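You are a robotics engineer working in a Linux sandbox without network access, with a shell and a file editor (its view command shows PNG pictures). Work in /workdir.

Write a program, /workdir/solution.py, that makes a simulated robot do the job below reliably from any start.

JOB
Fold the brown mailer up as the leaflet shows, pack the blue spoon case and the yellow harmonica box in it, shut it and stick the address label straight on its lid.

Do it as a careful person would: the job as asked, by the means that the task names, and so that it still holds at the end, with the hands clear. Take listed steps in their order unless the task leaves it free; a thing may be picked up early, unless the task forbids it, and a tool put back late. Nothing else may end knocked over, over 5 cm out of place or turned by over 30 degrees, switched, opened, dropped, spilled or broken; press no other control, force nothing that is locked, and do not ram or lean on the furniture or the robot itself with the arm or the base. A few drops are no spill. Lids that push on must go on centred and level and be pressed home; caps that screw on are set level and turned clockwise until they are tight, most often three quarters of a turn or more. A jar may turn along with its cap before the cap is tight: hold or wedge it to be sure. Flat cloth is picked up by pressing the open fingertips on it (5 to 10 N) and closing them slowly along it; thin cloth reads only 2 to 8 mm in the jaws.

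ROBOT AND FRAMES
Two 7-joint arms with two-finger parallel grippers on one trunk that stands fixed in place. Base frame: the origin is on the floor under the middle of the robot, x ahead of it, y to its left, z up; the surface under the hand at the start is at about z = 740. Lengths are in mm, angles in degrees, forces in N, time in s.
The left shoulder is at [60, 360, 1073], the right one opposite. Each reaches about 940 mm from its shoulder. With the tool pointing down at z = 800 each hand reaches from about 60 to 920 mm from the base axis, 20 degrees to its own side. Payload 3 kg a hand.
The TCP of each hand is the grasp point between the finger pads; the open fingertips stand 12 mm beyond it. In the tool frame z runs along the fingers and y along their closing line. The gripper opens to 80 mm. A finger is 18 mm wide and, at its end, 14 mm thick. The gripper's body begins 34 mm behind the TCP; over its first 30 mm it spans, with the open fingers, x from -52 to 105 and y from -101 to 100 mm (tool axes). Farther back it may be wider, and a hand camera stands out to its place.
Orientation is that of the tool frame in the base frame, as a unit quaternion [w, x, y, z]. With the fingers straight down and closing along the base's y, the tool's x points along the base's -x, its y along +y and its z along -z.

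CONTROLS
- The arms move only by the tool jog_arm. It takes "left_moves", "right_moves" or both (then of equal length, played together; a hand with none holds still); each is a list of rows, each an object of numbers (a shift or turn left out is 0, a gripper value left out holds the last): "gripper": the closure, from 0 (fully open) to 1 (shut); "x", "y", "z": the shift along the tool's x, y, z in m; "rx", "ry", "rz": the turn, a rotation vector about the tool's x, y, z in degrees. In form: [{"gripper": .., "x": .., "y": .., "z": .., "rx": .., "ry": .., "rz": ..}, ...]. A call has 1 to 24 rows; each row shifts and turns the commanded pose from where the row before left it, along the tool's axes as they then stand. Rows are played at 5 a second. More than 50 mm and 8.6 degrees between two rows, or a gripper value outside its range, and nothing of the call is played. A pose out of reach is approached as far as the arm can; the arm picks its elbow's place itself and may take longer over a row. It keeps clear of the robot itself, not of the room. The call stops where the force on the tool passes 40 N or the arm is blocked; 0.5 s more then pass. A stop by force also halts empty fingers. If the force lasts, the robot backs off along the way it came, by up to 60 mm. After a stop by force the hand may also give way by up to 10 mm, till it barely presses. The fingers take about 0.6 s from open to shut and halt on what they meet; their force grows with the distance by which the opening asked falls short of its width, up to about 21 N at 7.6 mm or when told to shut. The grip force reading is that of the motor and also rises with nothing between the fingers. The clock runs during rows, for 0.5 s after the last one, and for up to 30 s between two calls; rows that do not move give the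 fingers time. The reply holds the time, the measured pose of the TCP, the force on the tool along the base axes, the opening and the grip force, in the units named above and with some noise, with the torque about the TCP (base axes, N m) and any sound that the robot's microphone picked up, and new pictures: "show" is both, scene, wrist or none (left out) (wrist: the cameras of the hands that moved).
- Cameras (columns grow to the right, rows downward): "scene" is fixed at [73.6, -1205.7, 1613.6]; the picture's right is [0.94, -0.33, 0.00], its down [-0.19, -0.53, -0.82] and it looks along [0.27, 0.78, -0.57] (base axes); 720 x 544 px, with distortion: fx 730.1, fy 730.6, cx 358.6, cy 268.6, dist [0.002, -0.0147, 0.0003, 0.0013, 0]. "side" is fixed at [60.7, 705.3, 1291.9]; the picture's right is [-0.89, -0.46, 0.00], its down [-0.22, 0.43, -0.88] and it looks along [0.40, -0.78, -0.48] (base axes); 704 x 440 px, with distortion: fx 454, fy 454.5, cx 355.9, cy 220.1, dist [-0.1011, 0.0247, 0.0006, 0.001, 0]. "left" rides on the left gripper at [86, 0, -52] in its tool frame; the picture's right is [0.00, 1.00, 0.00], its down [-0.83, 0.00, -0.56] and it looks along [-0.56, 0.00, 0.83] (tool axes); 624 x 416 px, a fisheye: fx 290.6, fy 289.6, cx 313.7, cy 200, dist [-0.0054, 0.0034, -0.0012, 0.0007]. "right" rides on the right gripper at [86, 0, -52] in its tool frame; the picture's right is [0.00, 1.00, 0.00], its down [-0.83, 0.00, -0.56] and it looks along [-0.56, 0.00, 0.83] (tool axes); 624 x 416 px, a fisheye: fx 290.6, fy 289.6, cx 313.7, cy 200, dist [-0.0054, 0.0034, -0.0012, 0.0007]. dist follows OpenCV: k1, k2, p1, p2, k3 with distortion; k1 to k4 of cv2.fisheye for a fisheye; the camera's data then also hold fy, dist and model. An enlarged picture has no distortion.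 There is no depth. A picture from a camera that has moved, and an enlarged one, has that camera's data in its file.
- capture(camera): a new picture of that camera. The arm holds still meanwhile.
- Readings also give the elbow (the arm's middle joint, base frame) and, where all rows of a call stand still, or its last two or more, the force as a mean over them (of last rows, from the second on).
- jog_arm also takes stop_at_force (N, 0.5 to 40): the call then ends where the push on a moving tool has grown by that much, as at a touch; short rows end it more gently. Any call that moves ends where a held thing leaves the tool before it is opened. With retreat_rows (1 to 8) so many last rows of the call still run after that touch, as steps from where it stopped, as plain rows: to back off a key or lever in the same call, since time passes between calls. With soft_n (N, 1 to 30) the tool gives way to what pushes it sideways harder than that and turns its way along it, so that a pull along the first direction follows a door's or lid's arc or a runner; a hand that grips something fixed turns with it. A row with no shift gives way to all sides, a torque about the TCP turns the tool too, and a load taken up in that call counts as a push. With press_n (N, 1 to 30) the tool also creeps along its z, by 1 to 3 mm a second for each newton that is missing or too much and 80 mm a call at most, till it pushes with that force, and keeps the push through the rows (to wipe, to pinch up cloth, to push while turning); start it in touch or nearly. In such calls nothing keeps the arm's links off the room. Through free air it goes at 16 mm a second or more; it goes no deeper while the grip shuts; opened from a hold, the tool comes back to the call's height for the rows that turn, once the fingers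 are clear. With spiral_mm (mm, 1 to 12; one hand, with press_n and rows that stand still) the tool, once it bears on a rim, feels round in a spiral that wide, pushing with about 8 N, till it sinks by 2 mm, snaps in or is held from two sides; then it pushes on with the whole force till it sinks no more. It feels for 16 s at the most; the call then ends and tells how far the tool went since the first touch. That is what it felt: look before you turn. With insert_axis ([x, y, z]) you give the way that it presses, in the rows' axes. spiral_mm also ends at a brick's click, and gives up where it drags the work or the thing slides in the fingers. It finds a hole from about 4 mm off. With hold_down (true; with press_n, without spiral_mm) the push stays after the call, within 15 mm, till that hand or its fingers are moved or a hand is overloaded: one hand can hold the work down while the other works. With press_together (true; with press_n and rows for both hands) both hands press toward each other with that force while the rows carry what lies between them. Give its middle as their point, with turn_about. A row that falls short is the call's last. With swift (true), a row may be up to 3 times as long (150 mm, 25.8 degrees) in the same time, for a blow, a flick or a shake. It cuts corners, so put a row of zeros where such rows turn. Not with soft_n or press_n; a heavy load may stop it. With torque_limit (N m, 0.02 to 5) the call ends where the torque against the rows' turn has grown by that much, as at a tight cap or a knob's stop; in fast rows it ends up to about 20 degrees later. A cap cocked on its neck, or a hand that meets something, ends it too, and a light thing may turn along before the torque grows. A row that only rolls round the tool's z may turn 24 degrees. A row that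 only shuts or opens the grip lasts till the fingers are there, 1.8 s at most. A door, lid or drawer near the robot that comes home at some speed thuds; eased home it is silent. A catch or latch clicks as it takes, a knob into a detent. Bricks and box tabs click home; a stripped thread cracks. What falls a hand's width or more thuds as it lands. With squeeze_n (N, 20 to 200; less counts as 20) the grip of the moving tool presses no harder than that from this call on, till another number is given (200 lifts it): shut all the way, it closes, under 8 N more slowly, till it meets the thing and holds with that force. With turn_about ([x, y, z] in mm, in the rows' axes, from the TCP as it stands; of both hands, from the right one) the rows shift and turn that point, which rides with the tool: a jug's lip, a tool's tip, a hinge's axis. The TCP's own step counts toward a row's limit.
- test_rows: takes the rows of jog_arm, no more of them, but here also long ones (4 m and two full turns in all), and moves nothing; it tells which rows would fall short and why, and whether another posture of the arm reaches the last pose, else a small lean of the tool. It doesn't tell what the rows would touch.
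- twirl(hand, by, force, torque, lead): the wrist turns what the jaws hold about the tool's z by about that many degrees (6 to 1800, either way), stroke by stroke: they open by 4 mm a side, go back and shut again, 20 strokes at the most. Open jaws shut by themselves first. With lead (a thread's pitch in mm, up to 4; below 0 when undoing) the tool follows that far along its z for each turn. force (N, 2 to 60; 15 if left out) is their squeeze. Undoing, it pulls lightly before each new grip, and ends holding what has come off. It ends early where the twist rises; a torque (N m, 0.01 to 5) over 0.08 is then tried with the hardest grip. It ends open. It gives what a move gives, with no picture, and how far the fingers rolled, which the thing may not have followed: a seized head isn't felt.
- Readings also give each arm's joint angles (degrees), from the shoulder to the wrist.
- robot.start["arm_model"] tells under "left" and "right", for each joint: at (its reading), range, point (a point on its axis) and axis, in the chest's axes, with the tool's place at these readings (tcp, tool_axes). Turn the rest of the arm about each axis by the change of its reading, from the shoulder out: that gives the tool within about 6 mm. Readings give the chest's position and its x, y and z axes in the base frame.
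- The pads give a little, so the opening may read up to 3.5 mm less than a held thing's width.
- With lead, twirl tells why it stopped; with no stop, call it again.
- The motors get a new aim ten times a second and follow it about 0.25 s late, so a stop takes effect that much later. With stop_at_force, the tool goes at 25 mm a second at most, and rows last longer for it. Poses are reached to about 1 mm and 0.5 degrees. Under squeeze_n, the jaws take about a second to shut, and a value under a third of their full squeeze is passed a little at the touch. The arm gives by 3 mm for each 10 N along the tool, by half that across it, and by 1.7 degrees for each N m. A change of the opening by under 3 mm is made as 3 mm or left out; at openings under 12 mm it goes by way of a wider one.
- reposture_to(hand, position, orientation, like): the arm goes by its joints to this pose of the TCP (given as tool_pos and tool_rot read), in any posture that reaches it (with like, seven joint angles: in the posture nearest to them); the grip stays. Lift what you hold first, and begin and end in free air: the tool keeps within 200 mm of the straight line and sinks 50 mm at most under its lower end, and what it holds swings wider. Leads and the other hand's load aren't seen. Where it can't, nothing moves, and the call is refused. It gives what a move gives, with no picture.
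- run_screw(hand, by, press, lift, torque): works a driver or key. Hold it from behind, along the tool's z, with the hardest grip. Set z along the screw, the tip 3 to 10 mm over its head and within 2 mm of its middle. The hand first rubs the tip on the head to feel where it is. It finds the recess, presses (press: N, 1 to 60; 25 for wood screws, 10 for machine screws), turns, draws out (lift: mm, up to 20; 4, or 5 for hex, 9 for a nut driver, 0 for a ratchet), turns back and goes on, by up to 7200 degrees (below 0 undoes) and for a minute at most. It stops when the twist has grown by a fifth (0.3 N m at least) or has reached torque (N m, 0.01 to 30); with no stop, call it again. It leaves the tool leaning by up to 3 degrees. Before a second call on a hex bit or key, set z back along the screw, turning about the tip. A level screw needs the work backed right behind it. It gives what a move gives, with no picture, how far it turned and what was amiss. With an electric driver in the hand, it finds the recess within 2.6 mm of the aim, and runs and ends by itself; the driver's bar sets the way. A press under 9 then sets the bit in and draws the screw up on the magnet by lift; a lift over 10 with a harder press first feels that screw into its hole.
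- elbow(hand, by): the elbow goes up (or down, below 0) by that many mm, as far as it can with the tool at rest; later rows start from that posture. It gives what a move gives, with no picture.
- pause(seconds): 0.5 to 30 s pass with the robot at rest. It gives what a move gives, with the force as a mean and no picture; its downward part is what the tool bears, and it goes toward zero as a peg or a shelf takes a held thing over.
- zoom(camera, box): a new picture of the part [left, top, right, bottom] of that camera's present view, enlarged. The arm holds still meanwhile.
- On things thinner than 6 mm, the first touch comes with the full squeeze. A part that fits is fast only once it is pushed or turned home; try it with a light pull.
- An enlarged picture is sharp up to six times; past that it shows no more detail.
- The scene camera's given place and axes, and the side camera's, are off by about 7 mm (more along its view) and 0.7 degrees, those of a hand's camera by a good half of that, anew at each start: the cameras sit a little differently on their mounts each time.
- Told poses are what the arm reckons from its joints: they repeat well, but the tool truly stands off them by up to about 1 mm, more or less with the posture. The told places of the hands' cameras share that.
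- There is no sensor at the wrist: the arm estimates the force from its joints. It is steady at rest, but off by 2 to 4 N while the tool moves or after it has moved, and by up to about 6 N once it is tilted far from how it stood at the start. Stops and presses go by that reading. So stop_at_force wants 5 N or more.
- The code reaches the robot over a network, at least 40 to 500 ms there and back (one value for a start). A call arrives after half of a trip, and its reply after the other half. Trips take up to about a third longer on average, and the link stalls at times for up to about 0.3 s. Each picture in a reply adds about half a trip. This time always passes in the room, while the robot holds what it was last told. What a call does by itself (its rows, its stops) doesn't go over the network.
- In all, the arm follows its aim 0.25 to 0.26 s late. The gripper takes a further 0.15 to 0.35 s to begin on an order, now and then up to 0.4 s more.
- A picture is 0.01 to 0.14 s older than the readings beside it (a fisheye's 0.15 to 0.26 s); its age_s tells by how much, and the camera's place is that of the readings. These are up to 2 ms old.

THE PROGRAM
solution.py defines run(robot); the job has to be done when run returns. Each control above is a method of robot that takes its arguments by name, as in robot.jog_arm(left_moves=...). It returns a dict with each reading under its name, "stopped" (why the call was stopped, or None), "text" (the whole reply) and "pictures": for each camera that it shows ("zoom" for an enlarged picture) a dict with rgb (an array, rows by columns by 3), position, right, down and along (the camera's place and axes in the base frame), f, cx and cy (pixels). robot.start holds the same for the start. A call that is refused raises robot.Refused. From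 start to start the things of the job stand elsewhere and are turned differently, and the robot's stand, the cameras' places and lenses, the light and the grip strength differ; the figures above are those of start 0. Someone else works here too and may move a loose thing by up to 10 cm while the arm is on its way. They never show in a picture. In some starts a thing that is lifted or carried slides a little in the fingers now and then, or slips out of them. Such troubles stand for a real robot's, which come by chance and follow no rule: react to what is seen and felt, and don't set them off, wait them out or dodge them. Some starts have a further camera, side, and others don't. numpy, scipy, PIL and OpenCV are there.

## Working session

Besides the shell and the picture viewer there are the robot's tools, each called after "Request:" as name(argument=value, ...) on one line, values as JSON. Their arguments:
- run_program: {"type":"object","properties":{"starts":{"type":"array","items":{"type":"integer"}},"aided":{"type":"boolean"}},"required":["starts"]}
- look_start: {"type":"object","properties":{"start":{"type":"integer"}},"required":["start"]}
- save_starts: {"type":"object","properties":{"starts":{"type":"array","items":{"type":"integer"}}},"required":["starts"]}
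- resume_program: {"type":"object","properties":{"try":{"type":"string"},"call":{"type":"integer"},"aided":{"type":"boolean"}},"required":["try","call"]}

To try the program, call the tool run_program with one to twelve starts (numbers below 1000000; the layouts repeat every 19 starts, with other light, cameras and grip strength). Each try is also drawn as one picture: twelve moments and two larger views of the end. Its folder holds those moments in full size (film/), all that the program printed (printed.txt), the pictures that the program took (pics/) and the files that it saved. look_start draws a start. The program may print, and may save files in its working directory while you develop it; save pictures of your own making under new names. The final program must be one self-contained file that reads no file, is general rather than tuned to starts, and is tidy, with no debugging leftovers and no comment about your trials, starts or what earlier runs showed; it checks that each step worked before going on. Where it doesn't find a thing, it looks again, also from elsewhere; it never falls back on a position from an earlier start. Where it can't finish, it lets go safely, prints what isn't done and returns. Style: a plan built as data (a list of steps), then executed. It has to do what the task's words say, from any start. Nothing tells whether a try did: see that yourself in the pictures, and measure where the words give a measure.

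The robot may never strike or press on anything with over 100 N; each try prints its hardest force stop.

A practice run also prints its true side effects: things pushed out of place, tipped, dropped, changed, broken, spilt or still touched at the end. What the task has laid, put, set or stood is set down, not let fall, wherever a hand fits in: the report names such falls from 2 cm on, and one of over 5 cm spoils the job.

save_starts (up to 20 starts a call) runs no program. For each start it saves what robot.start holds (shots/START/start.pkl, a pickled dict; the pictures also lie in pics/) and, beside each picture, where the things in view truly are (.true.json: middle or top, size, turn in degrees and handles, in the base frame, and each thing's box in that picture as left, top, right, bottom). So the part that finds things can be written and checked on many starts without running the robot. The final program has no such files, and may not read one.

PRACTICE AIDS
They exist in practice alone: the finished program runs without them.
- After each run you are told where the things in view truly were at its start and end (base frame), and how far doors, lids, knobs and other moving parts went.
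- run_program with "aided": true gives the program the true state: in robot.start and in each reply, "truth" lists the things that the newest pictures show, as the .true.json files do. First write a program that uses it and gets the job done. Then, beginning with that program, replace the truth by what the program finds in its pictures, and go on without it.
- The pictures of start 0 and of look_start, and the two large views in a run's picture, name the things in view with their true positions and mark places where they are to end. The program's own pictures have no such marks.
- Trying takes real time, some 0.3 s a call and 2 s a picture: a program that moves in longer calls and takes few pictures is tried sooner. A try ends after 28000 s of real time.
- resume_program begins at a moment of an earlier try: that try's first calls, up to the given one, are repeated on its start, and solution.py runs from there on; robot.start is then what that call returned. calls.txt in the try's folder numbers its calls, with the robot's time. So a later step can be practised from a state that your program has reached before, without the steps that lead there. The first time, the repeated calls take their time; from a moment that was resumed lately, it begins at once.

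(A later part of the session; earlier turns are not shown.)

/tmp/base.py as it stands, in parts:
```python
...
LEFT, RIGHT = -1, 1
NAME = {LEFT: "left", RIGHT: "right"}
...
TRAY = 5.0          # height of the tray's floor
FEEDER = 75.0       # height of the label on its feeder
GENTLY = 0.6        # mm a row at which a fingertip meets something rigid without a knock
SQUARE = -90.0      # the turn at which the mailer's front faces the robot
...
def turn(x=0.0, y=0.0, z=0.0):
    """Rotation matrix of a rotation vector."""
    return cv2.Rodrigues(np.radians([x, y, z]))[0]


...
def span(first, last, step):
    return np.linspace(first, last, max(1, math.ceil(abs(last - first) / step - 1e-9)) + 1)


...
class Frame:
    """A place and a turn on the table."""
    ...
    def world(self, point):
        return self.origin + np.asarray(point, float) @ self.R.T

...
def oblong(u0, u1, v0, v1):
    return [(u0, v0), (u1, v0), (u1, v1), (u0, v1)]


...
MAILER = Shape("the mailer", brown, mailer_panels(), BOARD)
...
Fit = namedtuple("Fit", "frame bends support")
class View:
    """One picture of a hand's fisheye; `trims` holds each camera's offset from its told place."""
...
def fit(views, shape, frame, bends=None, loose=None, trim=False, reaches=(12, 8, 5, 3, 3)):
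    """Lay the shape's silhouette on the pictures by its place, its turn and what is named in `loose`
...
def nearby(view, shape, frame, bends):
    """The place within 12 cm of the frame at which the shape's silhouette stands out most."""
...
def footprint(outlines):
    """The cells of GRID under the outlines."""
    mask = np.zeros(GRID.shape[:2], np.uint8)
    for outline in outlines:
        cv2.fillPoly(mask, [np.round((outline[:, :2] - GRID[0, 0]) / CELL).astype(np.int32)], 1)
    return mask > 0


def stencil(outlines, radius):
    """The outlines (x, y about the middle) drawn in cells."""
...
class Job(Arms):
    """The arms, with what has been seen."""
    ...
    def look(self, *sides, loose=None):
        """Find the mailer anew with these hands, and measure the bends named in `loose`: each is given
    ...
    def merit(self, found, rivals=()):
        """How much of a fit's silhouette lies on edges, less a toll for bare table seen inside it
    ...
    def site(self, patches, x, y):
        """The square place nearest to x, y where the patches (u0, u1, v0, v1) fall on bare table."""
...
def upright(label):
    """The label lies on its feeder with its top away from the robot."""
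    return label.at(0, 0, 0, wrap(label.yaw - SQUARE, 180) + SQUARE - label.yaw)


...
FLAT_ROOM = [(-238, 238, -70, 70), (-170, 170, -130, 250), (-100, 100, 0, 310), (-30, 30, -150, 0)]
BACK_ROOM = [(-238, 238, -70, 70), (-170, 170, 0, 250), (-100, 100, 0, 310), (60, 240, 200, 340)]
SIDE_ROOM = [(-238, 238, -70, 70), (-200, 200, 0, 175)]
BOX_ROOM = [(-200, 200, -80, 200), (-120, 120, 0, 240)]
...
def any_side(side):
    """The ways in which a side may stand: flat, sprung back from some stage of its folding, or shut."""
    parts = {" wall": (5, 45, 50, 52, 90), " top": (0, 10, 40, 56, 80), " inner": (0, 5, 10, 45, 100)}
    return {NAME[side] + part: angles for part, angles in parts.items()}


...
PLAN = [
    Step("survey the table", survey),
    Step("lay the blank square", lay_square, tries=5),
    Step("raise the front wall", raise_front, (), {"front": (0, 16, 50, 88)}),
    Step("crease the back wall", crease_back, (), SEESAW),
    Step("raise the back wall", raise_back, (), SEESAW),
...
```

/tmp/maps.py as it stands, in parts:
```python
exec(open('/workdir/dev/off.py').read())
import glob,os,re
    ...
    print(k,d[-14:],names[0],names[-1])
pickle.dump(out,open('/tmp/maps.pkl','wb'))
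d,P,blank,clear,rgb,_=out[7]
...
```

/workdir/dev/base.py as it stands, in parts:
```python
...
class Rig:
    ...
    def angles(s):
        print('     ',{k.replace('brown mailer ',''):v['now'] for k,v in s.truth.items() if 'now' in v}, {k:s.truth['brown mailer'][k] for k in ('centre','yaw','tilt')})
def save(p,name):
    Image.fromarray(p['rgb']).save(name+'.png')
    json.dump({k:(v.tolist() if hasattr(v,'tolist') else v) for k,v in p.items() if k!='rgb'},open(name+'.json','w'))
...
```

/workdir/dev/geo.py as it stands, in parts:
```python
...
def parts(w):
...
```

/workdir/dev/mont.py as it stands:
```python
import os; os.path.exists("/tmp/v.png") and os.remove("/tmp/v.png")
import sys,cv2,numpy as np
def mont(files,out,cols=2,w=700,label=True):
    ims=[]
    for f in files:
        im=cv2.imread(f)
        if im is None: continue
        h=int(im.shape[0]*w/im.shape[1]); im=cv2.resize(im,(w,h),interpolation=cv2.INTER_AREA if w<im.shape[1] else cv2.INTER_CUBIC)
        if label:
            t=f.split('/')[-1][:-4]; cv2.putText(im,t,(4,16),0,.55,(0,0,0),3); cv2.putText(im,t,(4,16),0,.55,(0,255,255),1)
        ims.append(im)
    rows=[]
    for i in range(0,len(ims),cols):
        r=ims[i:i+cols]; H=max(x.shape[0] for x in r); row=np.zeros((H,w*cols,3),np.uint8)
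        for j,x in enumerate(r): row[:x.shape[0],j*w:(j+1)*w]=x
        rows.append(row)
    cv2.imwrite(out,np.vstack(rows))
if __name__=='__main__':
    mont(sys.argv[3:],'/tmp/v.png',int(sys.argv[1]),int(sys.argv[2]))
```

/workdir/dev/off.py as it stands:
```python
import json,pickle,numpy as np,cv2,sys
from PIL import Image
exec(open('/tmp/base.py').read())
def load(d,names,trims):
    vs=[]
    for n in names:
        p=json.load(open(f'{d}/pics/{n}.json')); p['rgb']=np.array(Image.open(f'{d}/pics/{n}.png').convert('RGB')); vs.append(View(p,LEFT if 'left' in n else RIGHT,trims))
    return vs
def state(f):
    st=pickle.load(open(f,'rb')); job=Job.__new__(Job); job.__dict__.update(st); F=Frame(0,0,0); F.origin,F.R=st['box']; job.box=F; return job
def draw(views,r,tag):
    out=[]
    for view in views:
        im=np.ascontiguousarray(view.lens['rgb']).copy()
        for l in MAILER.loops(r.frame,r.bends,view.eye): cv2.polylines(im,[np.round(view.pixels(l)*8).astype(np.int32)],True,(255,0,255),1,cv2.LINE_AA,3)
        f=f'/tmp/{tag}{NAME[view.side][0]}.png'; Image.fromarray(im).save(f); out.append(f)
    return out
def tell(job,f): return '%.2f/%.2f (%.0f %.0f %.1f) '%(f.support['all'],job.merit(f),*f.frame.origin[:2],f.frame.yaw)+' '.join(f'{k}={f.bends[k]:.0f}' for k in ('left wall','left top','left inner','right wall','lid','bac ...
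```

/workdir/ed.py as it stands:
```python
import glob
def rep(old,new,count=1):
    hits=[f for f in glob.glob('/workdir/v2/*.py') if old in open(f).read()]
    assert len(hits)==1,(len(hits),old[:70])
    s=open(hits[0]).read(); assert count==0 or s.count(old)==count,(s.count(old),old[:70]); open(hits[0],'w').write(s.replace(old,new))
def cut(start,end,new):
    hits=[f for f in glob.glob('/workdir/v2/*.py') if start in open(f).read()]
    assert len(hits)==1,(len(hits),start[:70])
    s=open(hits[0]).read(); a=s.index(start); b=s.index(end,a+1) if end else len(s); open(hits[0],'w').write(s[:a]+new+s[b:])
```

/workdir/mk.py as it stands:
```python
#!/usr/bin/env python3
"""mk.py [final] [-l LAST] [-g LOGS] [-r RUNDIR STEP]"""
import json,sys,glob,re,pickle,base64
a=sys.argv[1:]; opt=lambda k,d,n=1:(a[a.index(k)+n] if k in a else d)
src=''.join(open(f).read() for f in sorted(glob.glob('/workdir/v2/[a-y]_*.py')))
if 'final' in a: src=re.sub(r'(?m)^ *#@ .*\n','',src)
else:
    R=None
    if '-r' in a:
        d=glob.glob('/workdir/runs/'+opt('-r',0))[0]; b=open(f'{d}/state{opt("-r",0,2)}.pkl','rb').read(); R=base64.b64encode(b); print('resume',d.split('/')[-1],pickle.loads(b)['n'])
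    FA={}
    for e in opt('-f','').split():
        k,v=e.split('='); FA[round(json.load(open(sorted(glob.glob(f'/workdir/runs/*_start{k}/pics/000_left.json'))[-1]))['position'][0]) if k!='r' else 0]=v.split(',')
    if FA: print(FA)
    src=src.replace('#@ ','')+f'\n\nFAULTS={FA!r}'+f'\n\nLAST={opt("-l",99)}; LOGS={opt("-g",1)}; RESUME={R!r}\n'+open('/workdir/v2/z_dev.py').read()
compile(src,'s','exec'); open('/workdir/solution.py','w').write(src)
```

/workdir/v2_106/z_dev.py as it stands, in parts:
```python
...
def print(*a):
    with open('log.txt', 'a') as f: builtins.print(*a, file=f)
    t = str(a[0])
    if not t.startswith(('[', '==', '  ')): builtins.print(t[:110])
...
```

View /tmp/v.png

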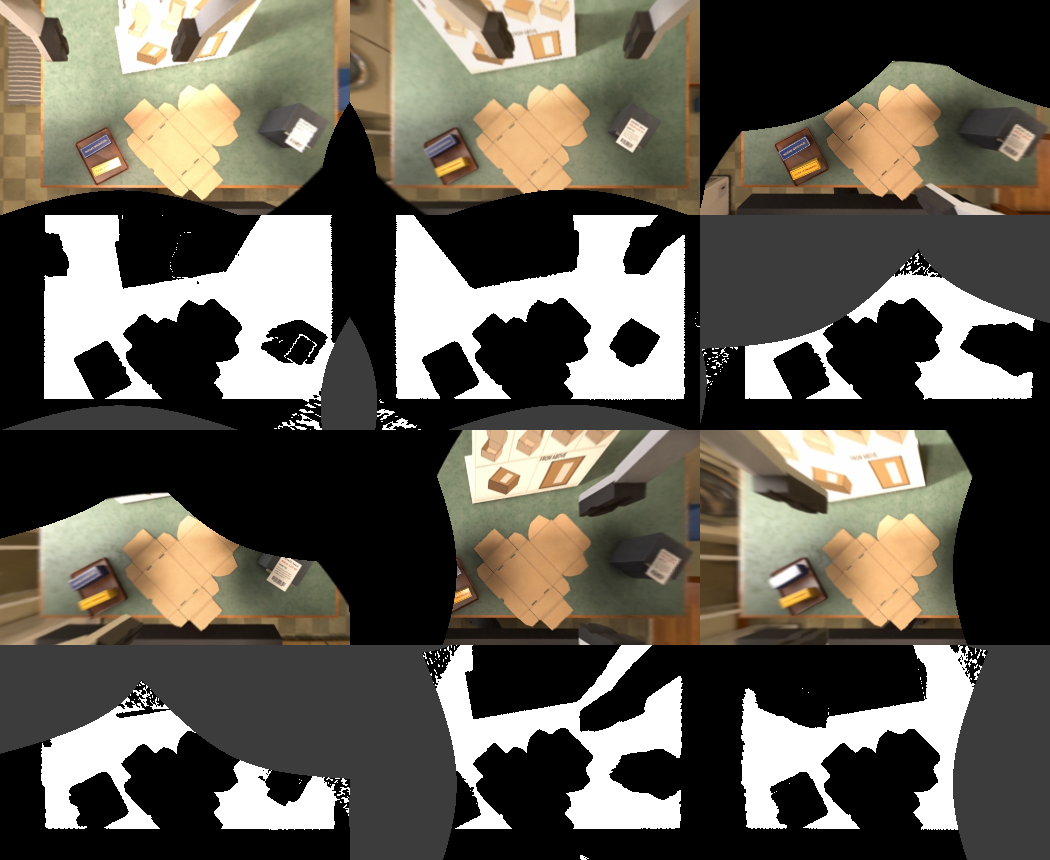

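```bash
cd /workdir; python3 - <<'E'
import glob,json,numpy as np,cv2
from PIL import Image
for d in sorted(glob.glob('runs/106_start*')):
    o=[]
    for p in sorted(glob.glob(d+'/pics/*.png'))[4:6]:
        if 'scene' in p or 'side' in p: continue
        j=json.load(open(p[:-3]+'json')); im=np.array(Image.open(p).convert('RGB')).astype(np.float32); g=cv2.GaussianBlur(im,(0,0),1.2)[...,1]
        yy,xx=np.mgrid[:g.shape[0],:g.shape[1]]; r=np.hypot(xx-j['cx'],yy-j['cy'])
        o.append('f%.0f '%j['f']+' '.join('%d:%.0f'%(a,np.percentile(g[(r>a)&(r<a+5)],90)) for a in (300,310,315,320,325,330,340,355))+' in p1 %.0f'%np.percentile(g[r<290],0.5))
    print(d[-8:],' | '.join(o))
E
```

```text
start100 f291 300:139 310:152 315:154 320:138 325:33 330:1 340:1 355:1 in p1 32 | f291 300:158 310:159 315:163 320:152 325:34 330:0 340:1 355:1 in p1 32
start101 f291 300:136 310:144 315:150 320:148 325:44 330:2 340:2 355:2 in p1 36 | f291 300:165 310:167 315:170 320:152 325:35 330:1 340:1 355:1 in p1 24
start102 f291 300:186 310:189 315:201 320:192 325:41 330:1 340:1 355:1 in p1 50 | f291 300:141 310:135 315:138 320:147 325:47 330:1 340:1 355:0 in p1 40
start103 f291 300:166 310:174 315:175 320:161 325:44 330:1 340:1 355:1 in p1 37 | f291 300:186 310:207 315:232 320:213 325:51 330:1 340:1 355:1 in p1 41
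start104 f291 300:155 310:162 315:165 320:155 325:39 330:1 340:1 355:1 in p1 37 | f291 300:138 310:152 315:168 320:158 325:40 330:2 340:2 355:2 in p1 30
_start93 f291 300:137 310:142 315:146 320:145 325:34 330:0 340:0 355:0 in p1 37 | f291 300:223 310:210 315:217 320:177 325:35 330:1 340:1 355:1 in p1 32
_start94 f291 300:127 310:131 315:133 320:132 325:43 330:1 340:1 355:1 in p1 32 | f291 300:124 310:119 315:132 320:115 325:27 330:1 340:1 355:1 in p1 24
_start95 f291 300:129 310:136 315:139 320:133 325:31 330:1 340:1 355:1 in p1 33 | f291 300:143 310:141 315:175 320:168 325:54 330:1 340:1 355:1 in p1 39
_start96 f291 300:184 310:187 315:188 320:177 325:54 330:1 340:1 355:1 in p1 38 | f291 300:158 310:145 315:235 320:193 325:43 330:1 340:1 355:1 in p1 39
_start97 f291 300:155 310:168 315:175 320:164 325:44 330:2 340:2 355:1 in p1 32 | f291 300:161 310:156 315:232 320:189 325:31 330:1 340:1 355:1 in p1 42
_start98 f291 300:207 310:213 315:214 320:170 325:41 330:1 340:1 355:1 in p1 45 | f291 300:183 310:185 315:188 320:159 325:31 330:1 340:1 355:1 in p1 26
_start99 f291 300:161 310:169 315:171 320:170 325:42 330:1 340:1 355:1 in p1 32 | f291 300:170 310:200 315:224 320:205 325:51 330:1 340:1 355:1 in p1 32
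```

```bash
cd /workdir; python3 - <<'E'
from ed import rep
import inspect; print(inspect.getsource(rep))
E
sed -i 's/        table = (warmth < 0.07) \& (chill < 0.2) \& ~burnt/        table = (warmth < 0.07) \& (chill < 0.2) \& ~burnt \& (green > 14)       # beyond the lens'"'"'s circle all is black/' v2/c_sight.py; grep -n "table = (warmth" v2/c_sight.py; ./mk.py final; cp solution.py /tmp/base.py; python3 /tmp/maps.py >/dev/null
cat > /tmp/sites.py <<'E'
exec(open('/workdir/dev/off.py').read())
M=pickle.load(open('/tmp/maps.pkl','rb')); ims=[]
fl=lambda a:np.ascontiguousarray(np.swapaxes(a,0,1)[::-1,::-1])
for k,(d,P,blank,old,rgb,seen) in M.items():
    job=Job.__new__(Job)
    clear=cv2.morphologyEx(np.uint8(blank|((P<-.5).sum(0)>0)),cv2.MORPH_CLOSE,np.ones((5,5),np.uint8))
    new=cv2.morphologyEx(clear,cv2.MORPH_OPEN,np.ones((21,21),np.uint8))>0
    if seen['the label']:
        F=Frame(0,0,0); F.origin,F.R=seen['the label']; new&=~footprint([upright(F).world([(u,v,0) for u,v in oblong(-62,62,-26,97)])])
    o=[]
    for clear,far,inner in ((old,212,150),(new,212,150),(new,205,125)):
        job.clear=clear; t=''
        for room,x,y in ((FLAT_ROOM,425,-40),(BACK_ROOM,425,-40),*[(SIDE_ROOM+[(s*190,s*298,55,130),(s*inner,s*215,0,far)],520,0) for s in (1,-1)],(SIDE_ROOM,520,0),(BOX_ROOM,470,0)):
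            s=job.site(room,x,y); kern=stencil([np.array(oblong(*p))@turn(z=SQUARE)[:2,:2].T for p in room],400)
            b=cv2.filter2D(np.float32(~new),-1,np.float32(kern))[int((s.origin[1]+760)/4),int((s.origin[0]-140)/4)]
            t+=' (%d %4d%s)'%(*s.origin[:2],' b%d'%round(b) if b>.5 else '')
        o.append(t)
    print(k,'\n  '.join(o if o[0]!=o[1] or o[1]!=o[2] else o[:1]))
    im=rgb[0].copy(); im[~new]=im[~new]//2+np.uint8([100,0,0]); ims.append(fl(im))
ims+= [0*ims[0]]
Image.fromarray(np.concatenate([np.concatenate(ims[i:i+4],1) for i in range(0,20,4)],0)).save('/tmp/v.png')
E
python3 /tmp/sites.py
```

```text
def rep(old,new,count=1):
    hits=[f for f in glob.glob('/workdir/v2/*.py') if old in open(f).read()]
    assert len(hits)==1,(len(hits),old[:70])
    s=open(hits[0]).read(); assert count==0 or s.count(old)==count,(s.count(old),old[:70]); open(hits[0],'w').write(s.replace(old,new))

145:        table = (warmth < 0.07) & (chill < 0.2) & ~burnt & (green > 14)       # beyond the lens's circle all is black
0  (424  -76) (424  -76) (524    0) (524    0) (524    0) (468  -36)
1  (424  -40) (424  -40) (520  -12) (520  -12) (520  -12) (472    0)
   (424  -40) (424  -40) (520  -12) (520  -12) (520  -12) (468    0)
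   (424  -40) (424  -40) (520  -12) (520  -12) (520  -12) (468    0)
2  (424  -40) (424  -40) (520  -52) (528  -52) (520  -52) (468  -12)
3  (424  -40) (424  -40) (520    0) (520    0) (520    0) (468    0)
4  (460  -68) (424  -68) (520  -68) (508 -112) (520  -68) (472  -28)
   (460  -68) (424  -68) (520  -68) (508 -112) (520  -68) (468  -28)
   (460  -68) (424  -68) (520  -68) (508 -112) (520  -68) (468  -28)
5  (424  -60) (424  -60) (528    0) (528    0) (528    0) (472   -8)
6  (428  -40) (424  -40) (520    0) (520  -12) (520    0) (472    0)
7  (432 -100) (428 -104 b18) (528  -52) (528  -52 b14) (528  -52) (472  -48)
   (432 -100) (420 -108) (528  -52) (520  -56) (528  -52) (472  -48)
   (432 -100) (420 -108) (528  -52) (528  -52) (528  -52) (472  -48)
8  (460  -80) (404  -80) (520  -76) (520  -76) (520  -76) (468  -40)
9  (424 -116) (408 -116) (524  -64) (524  -64) (524  -64) (472  -60)
10  (424  -40) (416  -40 b8) (520    0) (520    0) (520    0) (468    0)
   (424  -40) (412  -40) (520    0) (520    0) (520    0) (468    0)
   (424  -40) (412  -40) (520    0) (520    0) (520    0) (468    0)
11  (492 -112) (432 -112) (508 -112) (508 -112) (508 -112) (468  -72)
12  (508  -40) (432  -40) (520    0) (520  -48) (520    0) (472    0)
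   (508  -40) (432  -40) (520    0) (520  -48) (520    0) (468    0)
   (508  -40) (432  -40) (520    0) (520  -48) (520    0) (468    0)
13  (424  -60) (424  -60) (516 -100) (524 -100 b3) (516 -100) (468  -60)
14  (424  -40) (420  -40) (520    0) (520    0) (520    0) (468    0)
   (424  -40) (420  -40) (520    0) (520    0) (520    0) (472    0)
   (424  -40) (420  -40) (520    0) (520    0) (520    0) (472    0)
15  (416  -84) (392  -56) (500 -120) (536 -120 b3) (500 -120) (468  -80)
16  (424  -40) (424  -40) (520  -24) (528  -60) (520  -24) (468    0)
17  (416   16) (380   16) (528  -12 b3) (520    0 b2) (520    0 b2) (468    0)
   (416   16) (380   16) (528  -16 b1) (520    8) (520    8) (468    0)
   (416   16) (380   16) (516   16) (520    0 b2) (520    8) (468    0)
18  (492  -40) (432  -40) (520  -28 b7) (532  -68) (520  -32) (468    0)
   (492  -40) (432  -40) (520  -28 b7) (532  -68) (520  -32) (472    0)
   (492  -40) (432  -40) (520  -28 b7) (532  -68) (520  -32) (472    0)
```

View /tmp/v.png

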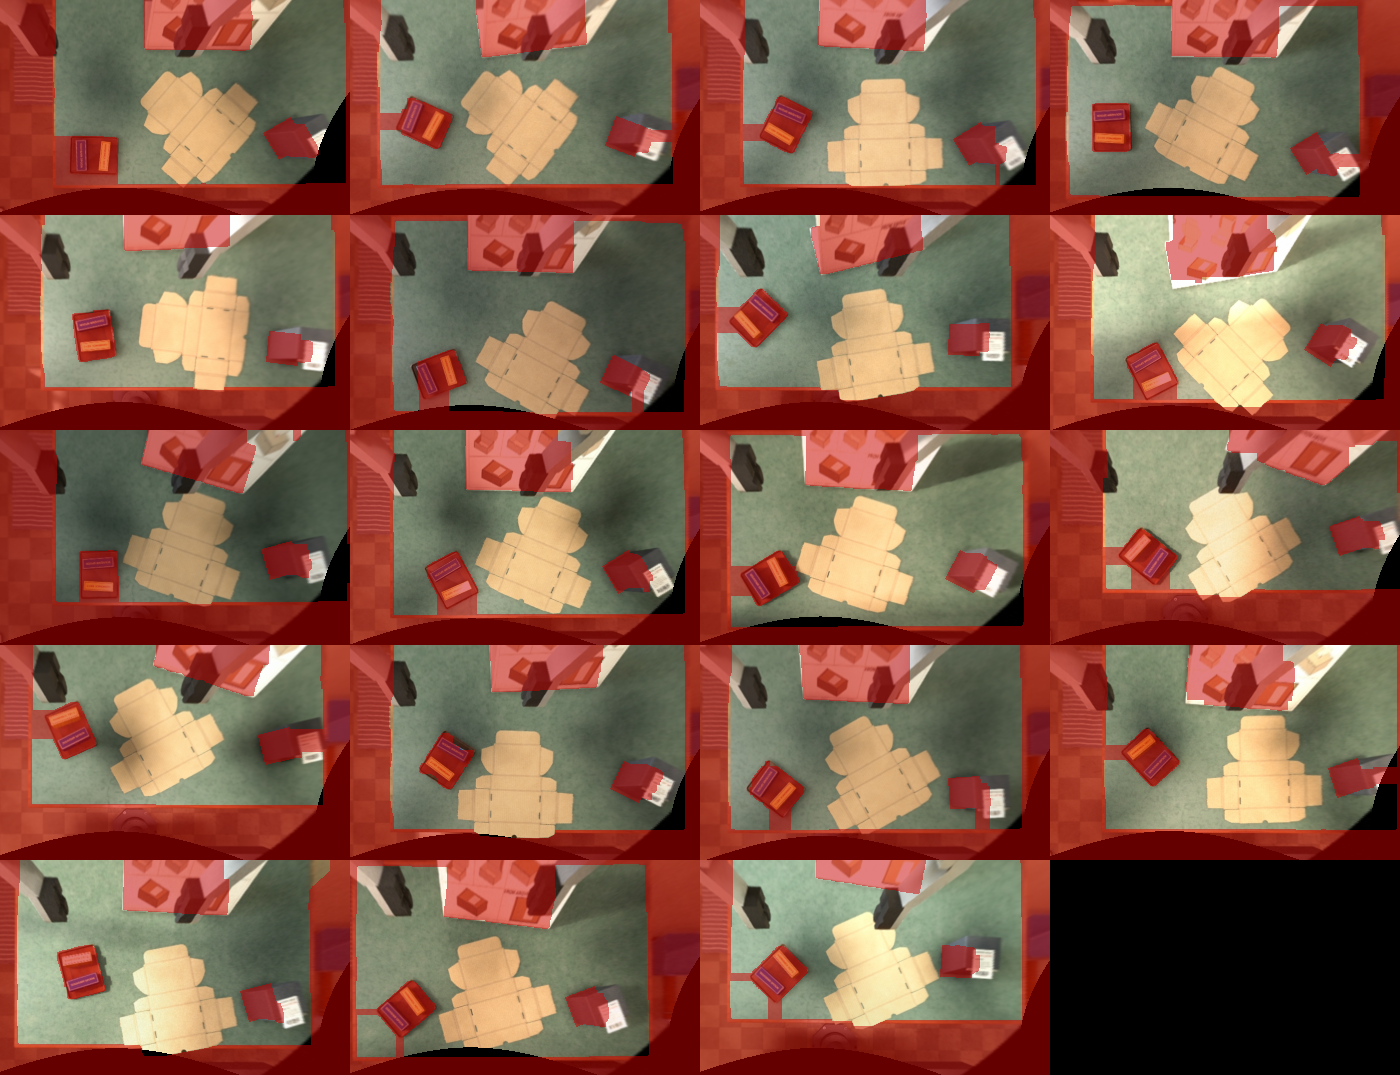

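```bash
cd /workdir; python3 - <<'E'
from ed import rep
rep('''        table = (warmth < 0.07) & (chill < 0.2) & ~burnt & (green > 14)       # beyond the lens's circle all is black
''','''        lit = cv2.erode(green, np.ones((9, 9))) > 14        # beyond the lens's circle all is black
        table = (warmth < 0.07) & (chill < 0.2) & lit & ~burnt
''')
E
./mk.py final; cp solution.py /tmp/base.py; python3 /tmp/maps.py >/dev/null; sed -i 's/(new,205,125)/(new,216,140)/' /tmp/sites.py; python3 /tmp/sites.py; python3 -c "
from PIL import Image
im=Image.open('/tmp/v.png'); a=im.crop((1050,215,1400,430)).resize((700,430)); b=im.crop((350,860,700,1075)).resize((700,430)); o=Image.new('RGB',(1400,430)); o.paste(a,(0,0)); o.paste(b,(700,0)); o.save('/tmp/v.png')"
```

```text
0  (424  -76) (424  -76) (524    0) (524    0) (524    0) (468  -36)
1  (424  -40) (424  -40) (520  -12) (520  -12) (520  -12) (472    0)
   (424  -40) (424  -40) (520  -12) (520  -12) (520  -12) (468    0)
   (424  -40) (424  -40) (520  -12) (520  -12) (520  -12) (468    0)
2  (424  -40) (424  -40) (520  -52) (528  -52) (520  -52) (468  -12)
   (424  -40) (424  -40) (520  -52) (528  -52) (520  -52) (472  -12)
   (424  -40) (424  -40) (520  -52) (528  -52) (520  -52) (472  -12)
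3  (424  -40) (424  -40) (520    0) (520    0) (520    0) (468    0)
4  (460  -68) (424  -68) (520  -68) (508 -112) (520  -68) (472  -28)
   (460  -68) (424  -68) (520  -68) (508 -112) (520  -68) (468  -28)
   (460  -68) (424  -68) (520  -68) (508 -112) (520  -68) (468  -28)
5  (424  -60) (424  -60) (528    0) (528    0) (528    0) (472   -8)
6  (428  -40) (424  -40) (520    0) (520  -12) (520    0) (472    0)
7  (432 -100 b24) (428 -104 b31) (528  -52) (528  -52 b97) (528  -52) (472  -48)
   (420 -108) (420 -108) (528  -52) (496  -68) (528  -52) (472  -48)
   (420 -108) (420 -108) (528  -52) (492  -72) (528  -52) (472  -48)
8  (460  -80) (404  -80) (520  -76) (520  -76) (520  -76) (468  -40)
9  (424 -116) (408 -116) (524  -64) (524  -64) (524  -64) (472  -60)
10  (424  -40) (416  -40 b29) (520    0) (520    0) (520    0) (468    0)
   (424  -40) (408  -40) (520    0) (520    0) (520    0) (472    0)
   (424  -40) (408  -40) (520    0) (520    0) (520    0) (472    0)
11  (492 -112) (432 -112) (508 -112) (508 -112) (508 -112) (468  -72)
12  (508  -40) (432  -40) (520    0) (520  -48) (520    0) (472    0)
13  (424  -60) (424  -60) (516 -100) (524 -100 b3) (516 -100) (468  -60)
   (424  -60) (424  -60) (516 -100) (524 -100 b3) (516 -100) (472  -60)
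   (424  -60) (424  -60) (516 -100) (524 -100 b3) (516 -100) (472  -60)
14  (424  -40) (420  -40) (520    0) (520    0) (520    0) (468    0)
15  (416  -84) (392  -56) (500 -120) (536 -120 b3) (500 -120) (468  -80)
16  (424  -40) (424  -40) (520  -24) (528  -60) (520  -24) (468    0)
17  (416   16) (380   16) (528  -12 b3) (520    0 b2) (520    0 b2) (468    0)
   (416   16) (380   16) (528  -16 b1) (520    8) (520    0 b2) (472    0)
   (416   16) (380   16) (532  -24) (520    0 b2) (520    0 b2) (472    0)
18  (492  -40) (432  -40) (520  -28 b7) (532  -68) (520  -32) (468    0)
   (492  -40) (432  -40) (520  -28 b7) (532  -68) (520  -32) (472    0)
   (492  -40) (432  -40) (520  -28 b7) (532  -68) (520  -32) (472    0)
```

View /tmp/v.png

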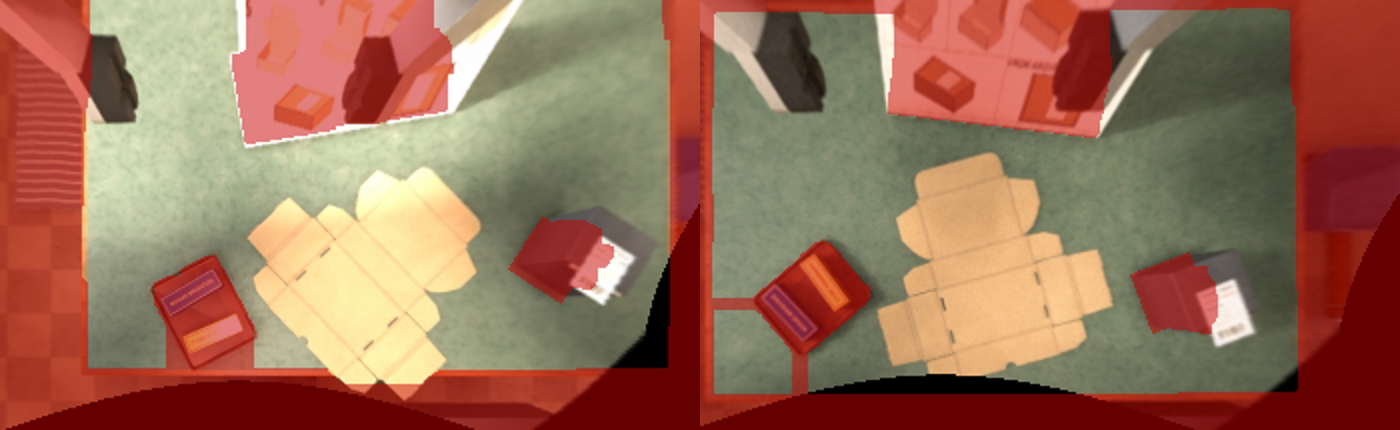

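```bash
cd /workdir; python3 - <<'E'
from ed import rep
rep('''def nearby(view, shape, frame, bends):
    """The place within 12 cm of the frame at which the shape's silhouette stands out most."""''','''def nearby(view, shape, frame, bends, radius):
    """The place within the radius of the frame at which the shape's silhouette stands out most."""''')
rep("    shifts = span(-120, 120, 6)\n","    shifts = span(-radius, radius, 6)\n")
rep("        for height in (230, 330):","        for height, radius in ((230, 120), (330, 210)):")
rep("max(fits, key=self.merit).bends)","max(fits, key=self.merit).bends, radius)")
rep('''    parts = {" wall": (5, 45, 50, 52, 90), " top": (0, 10, 40, 56, 80), " inner": (0, 5, 10, 45, 100)}
    return {NAME[side] + part: angles for part, angles in parts.items()}
''','''    parts = {" wall": (5, 24, 45, 50, 52, 90), " top": (0, 0, 10, 40, 56, 80), " inner": (0, 0, 5, 10, 45, 100)}
    return {NAME[side] + part: angles for part, angles in parts.items()}


def any_first_side():
    """Till the first side is locked the back wall springs back too, and the lid's weight may tip the floor up."""
    level = {**any_side(RIGHT), "back": (50, 50, 50, 52, 55, 85)}
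    return {**{key: angles + angles[:4] for key, angles in level.items()}, "base": (0,) * 6 + (-39,) * 4}
''')
rep('''{**any_side(RIGHT), "back": (50, 50, 52, 55, 85)}),''','''any_first_side()),''')
E
./mk.py final; cp solution.py /tmp/base.py; cat > /tmp/t.py <<'E'
exec(open('/workdir/dev/off.py').read())
import time
for d,ns in (('115_start100',(187,193)),('115_start101',None),('115_start95',(203,209))):
    import glob
    fs=sorted(glob.glob(f'/workdir/runs/{d}/fit*.pkl'))[-6:-4]
    job=state(f'/workdir/runs/{d}/state7.pkl'); job.bends['back']=89
    seq=[pickle.load(open(f,'rb')) for f in fs]; it=iter(seq)
    def photograph(*s):
        job.views=[View(l,sd,job.trims) for l,sd in next(it)['views']]; return job.views
    job.photograph=photograph; job.rise=lambda g:None; job.holds={LEFT:None,RIGHT:None}
    t=time.time()
    try: job.look(loose=PLAN[7].loose); print(d,'ok %.1fs'%(time.time()-t),job.box.origin.round(),round(job.box.yaw),{k:round(job.bends[k]) for k in PLAN[7].loose}, '%.2f'%job.merit(Fit(job.box,job.bends,fit(job.views,MAILER,job.box,job.bends,reaches=(3,)).support)))
    except Trouble as e: print(d,e,time.time()-t)
    T=seq[0]['truth']; print('   true',T['brown mailer']['centre'],T['brown mailer']['yaw'],T['brown mailer']['tilt'])
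E
python3 /tmp/t.py
```

```text
115_start100 ok 10.9s [495.  50. 740.] -96 {'right wall': 23, 'right top': 5, 'right inner': -3, 'back': 49, 'base': -39} 0.70
   true [508.0, 48.0, 781.0] -95.0 39
115_start101 ok 10.7s [479.  57. 740.] -95 {'right wall': 23, 'right top': 3, 'right inner': 1, 'back': 49, 'base': -44} 0.74
   true [496.0, 56.0, 785.0] -95.0 43
115_start95 the mailer is not to be seen as it should lie 23.276378870010376
   true [540.0, 172.0, 741.0] -87.0 0
```

```bash
cd /workdir; cat > /tmp/t2.py <<'E'
exec(open('/workdir/dev/off.py').read())
import glob,time
d='115_start95'
fs=sorted(glob.glob(f'/workdir/runs/{d}/fit*.pkl'))[-6:-4]
job=state(f'/workdir/runs/{d}/state7.pkl')
for f in fs:
    job.views=[View(l,sd,job.trims) for l,sd in pickle.load(open(f,'rb'))['views']]
    for b in ({'right wall':5,'back':50},{'right wall':50,'right top':56,'right inner':45,'back':55}):
        for v in job.views:
            t=time.time(); s=nearby(v,MAILER,job.box,{**job.bends,**b},210); t=time.time()-t
            r=fit(job.views,MAILER,s,{**job.bends,'right wall':24,'back':50},{'right wall':8,'back':8})
            print(f[-10:],v.side,b['right wall'],s.origin[:2].round(),round(s.yaw),'%.1fs'%t,tell(job,r))
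print(draw(job.views,r,'a'))
E
python3 /tmp/t2.py; python3 dev/mont.py 2 624 /tmp/al.png /tmp/ar.png
```

```text
fit203.pkl -1 5 [537. 138.] -78 3.1s 0.32/0.29 (533 164 -83.4) left wall=0 left top=0 left inner=0 right wall=20 lid=0 back=49
fit203.pkl 1 5 [537. 162.] -84 3.1s 0.51/0.49 (540 171 -86.7) left wall=0 left top=0 left inner=0 right wall=24 lid=0 back=48
fit203.pkl -1 50 [537.  90.] -84 3.1s 0.05/-0.40 (540 90 -78.6) left wall=0 left top=0 left inner=0 right wall=21 lid=0 back=49
fit203.pkl 1 50 [537. 162.] -90 2.8s 0.51/0.49 (540 171 -86.7) left wall=0 left top=0 left inner=0 right wall=24 lid=0 back=48
fit209.pkl -1 5 [543. 162.] -84 2.8s 0.61/0.61 (541 171 -87.1) left wall=0 left top=0 left inner=0 right wall=24 lid=0 back=48
fit209.pkl 1 5 [543. 174.] -90 2.9s 0.61/0.61 (541 171 -87.1) left wall=0 left top=0 left inner=0 right wall=24 lid=0 back=48
fit209.pkl -1 50 [549. 180.] -90 3.1s 0.62/0.61 (541 171 -87.1) left wall=0 left top=0 left inner=0 right wall=24 lid=0 back=48
fit209.pkl 1 50 [543. 168.] -90 2.9s 0.61/0.61 (541 171 -87.1) left wall=0 left top=0 left inner=0 right wall=24 lid=0 back=48
['/tmp/al.png', '/tmp/ar.png']
```

View /tmp/v.png

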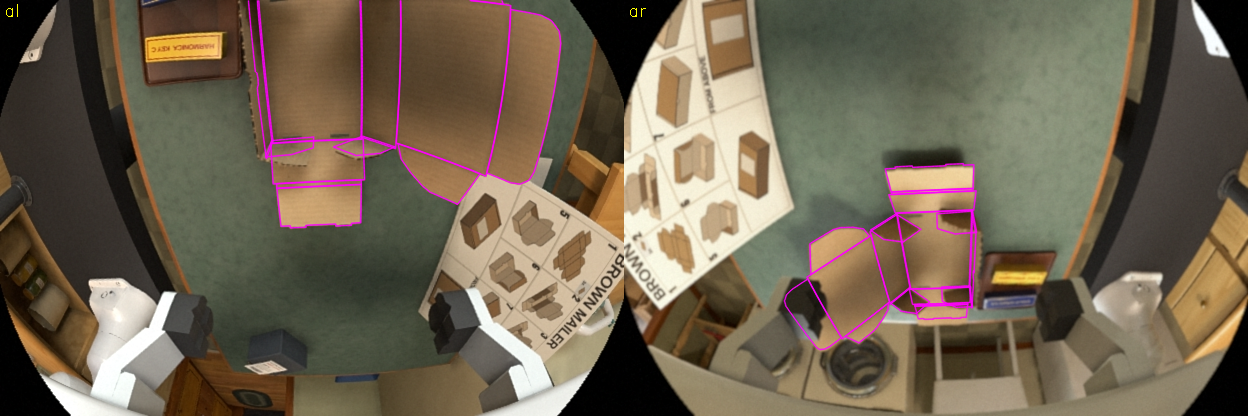

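```bash
cd /workdir; python3 - <<'E'
from ed import rep
rep('''        guesses = [{**self.bends, **dict(zip(doubts, angles))} for angles in zip(*doubts.values())]
''','''        guesses = [{**self.bends, **dict(zip(doubts, angles))} for angles in zip(*doubts.values())] or [self.bends]
''')
rep('''            fits = [fit(views, MAILER, self.box, bends, spreads) for bends in guesses or [self.bends]]
            if max(map(self.merit, fits)) < 0.45:
                start = nearby(views[0], MAILER, self.box, max(fits, key=self.merit).bends, radius)
                fits += [fit(views, MAILER, start, bends, spreads) for bends in guesses or [self.bends]]
''','''            fits = [fit(views, MAILER, self.box, bends, spreads) for bends in guesses]
            for view, likely in ((views[0], max(fits, key=self.merit).bends), (views[-1], guesses[0])):
                if max(map(self.merit, fits)) < 0.45:
                    start = nearby(view, MAILER, self.box, likely, radius)
                    fits += [fit(views, MAILER, start, bends, spreads) for bends in guesses]
''')
E
./mk.py final; cp solution.py /tmp/base.py; python3 /tmp/t.py; ./mk.py -l 9 -f "100=7:raised 101=7:raised 95=7:loose"
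```

```text
115_start100 ok 10.9s [495.  50. 740.] -96 {'right wall': 23, 'right top': 5, 'right inner': -3, 'back': 49, 'base': -39} 0.70
   true [508.0, 48.0, 781.0] -95.0 39
115_start101 ok 11.1s [479.  57. 740.] -95 {'right wall': 23, 'right top': 3, 'right inner': 1, 'back': 49, 'base': -44} 0.74
   true [496.0, 56.0, 785.0] -95.0 43
115_start95 ok 36.9s [541. 171. 740.] -87 {'right wall': 25, 'right top': 0, 'right inner': -3, 'back': 48, 'base': 0} 0.61
   true [540.0, 172.0, 741.0] -87.0 0
{546: ['7:raised'], 467: ['7:raised'], 508: ['7:loose']}
```

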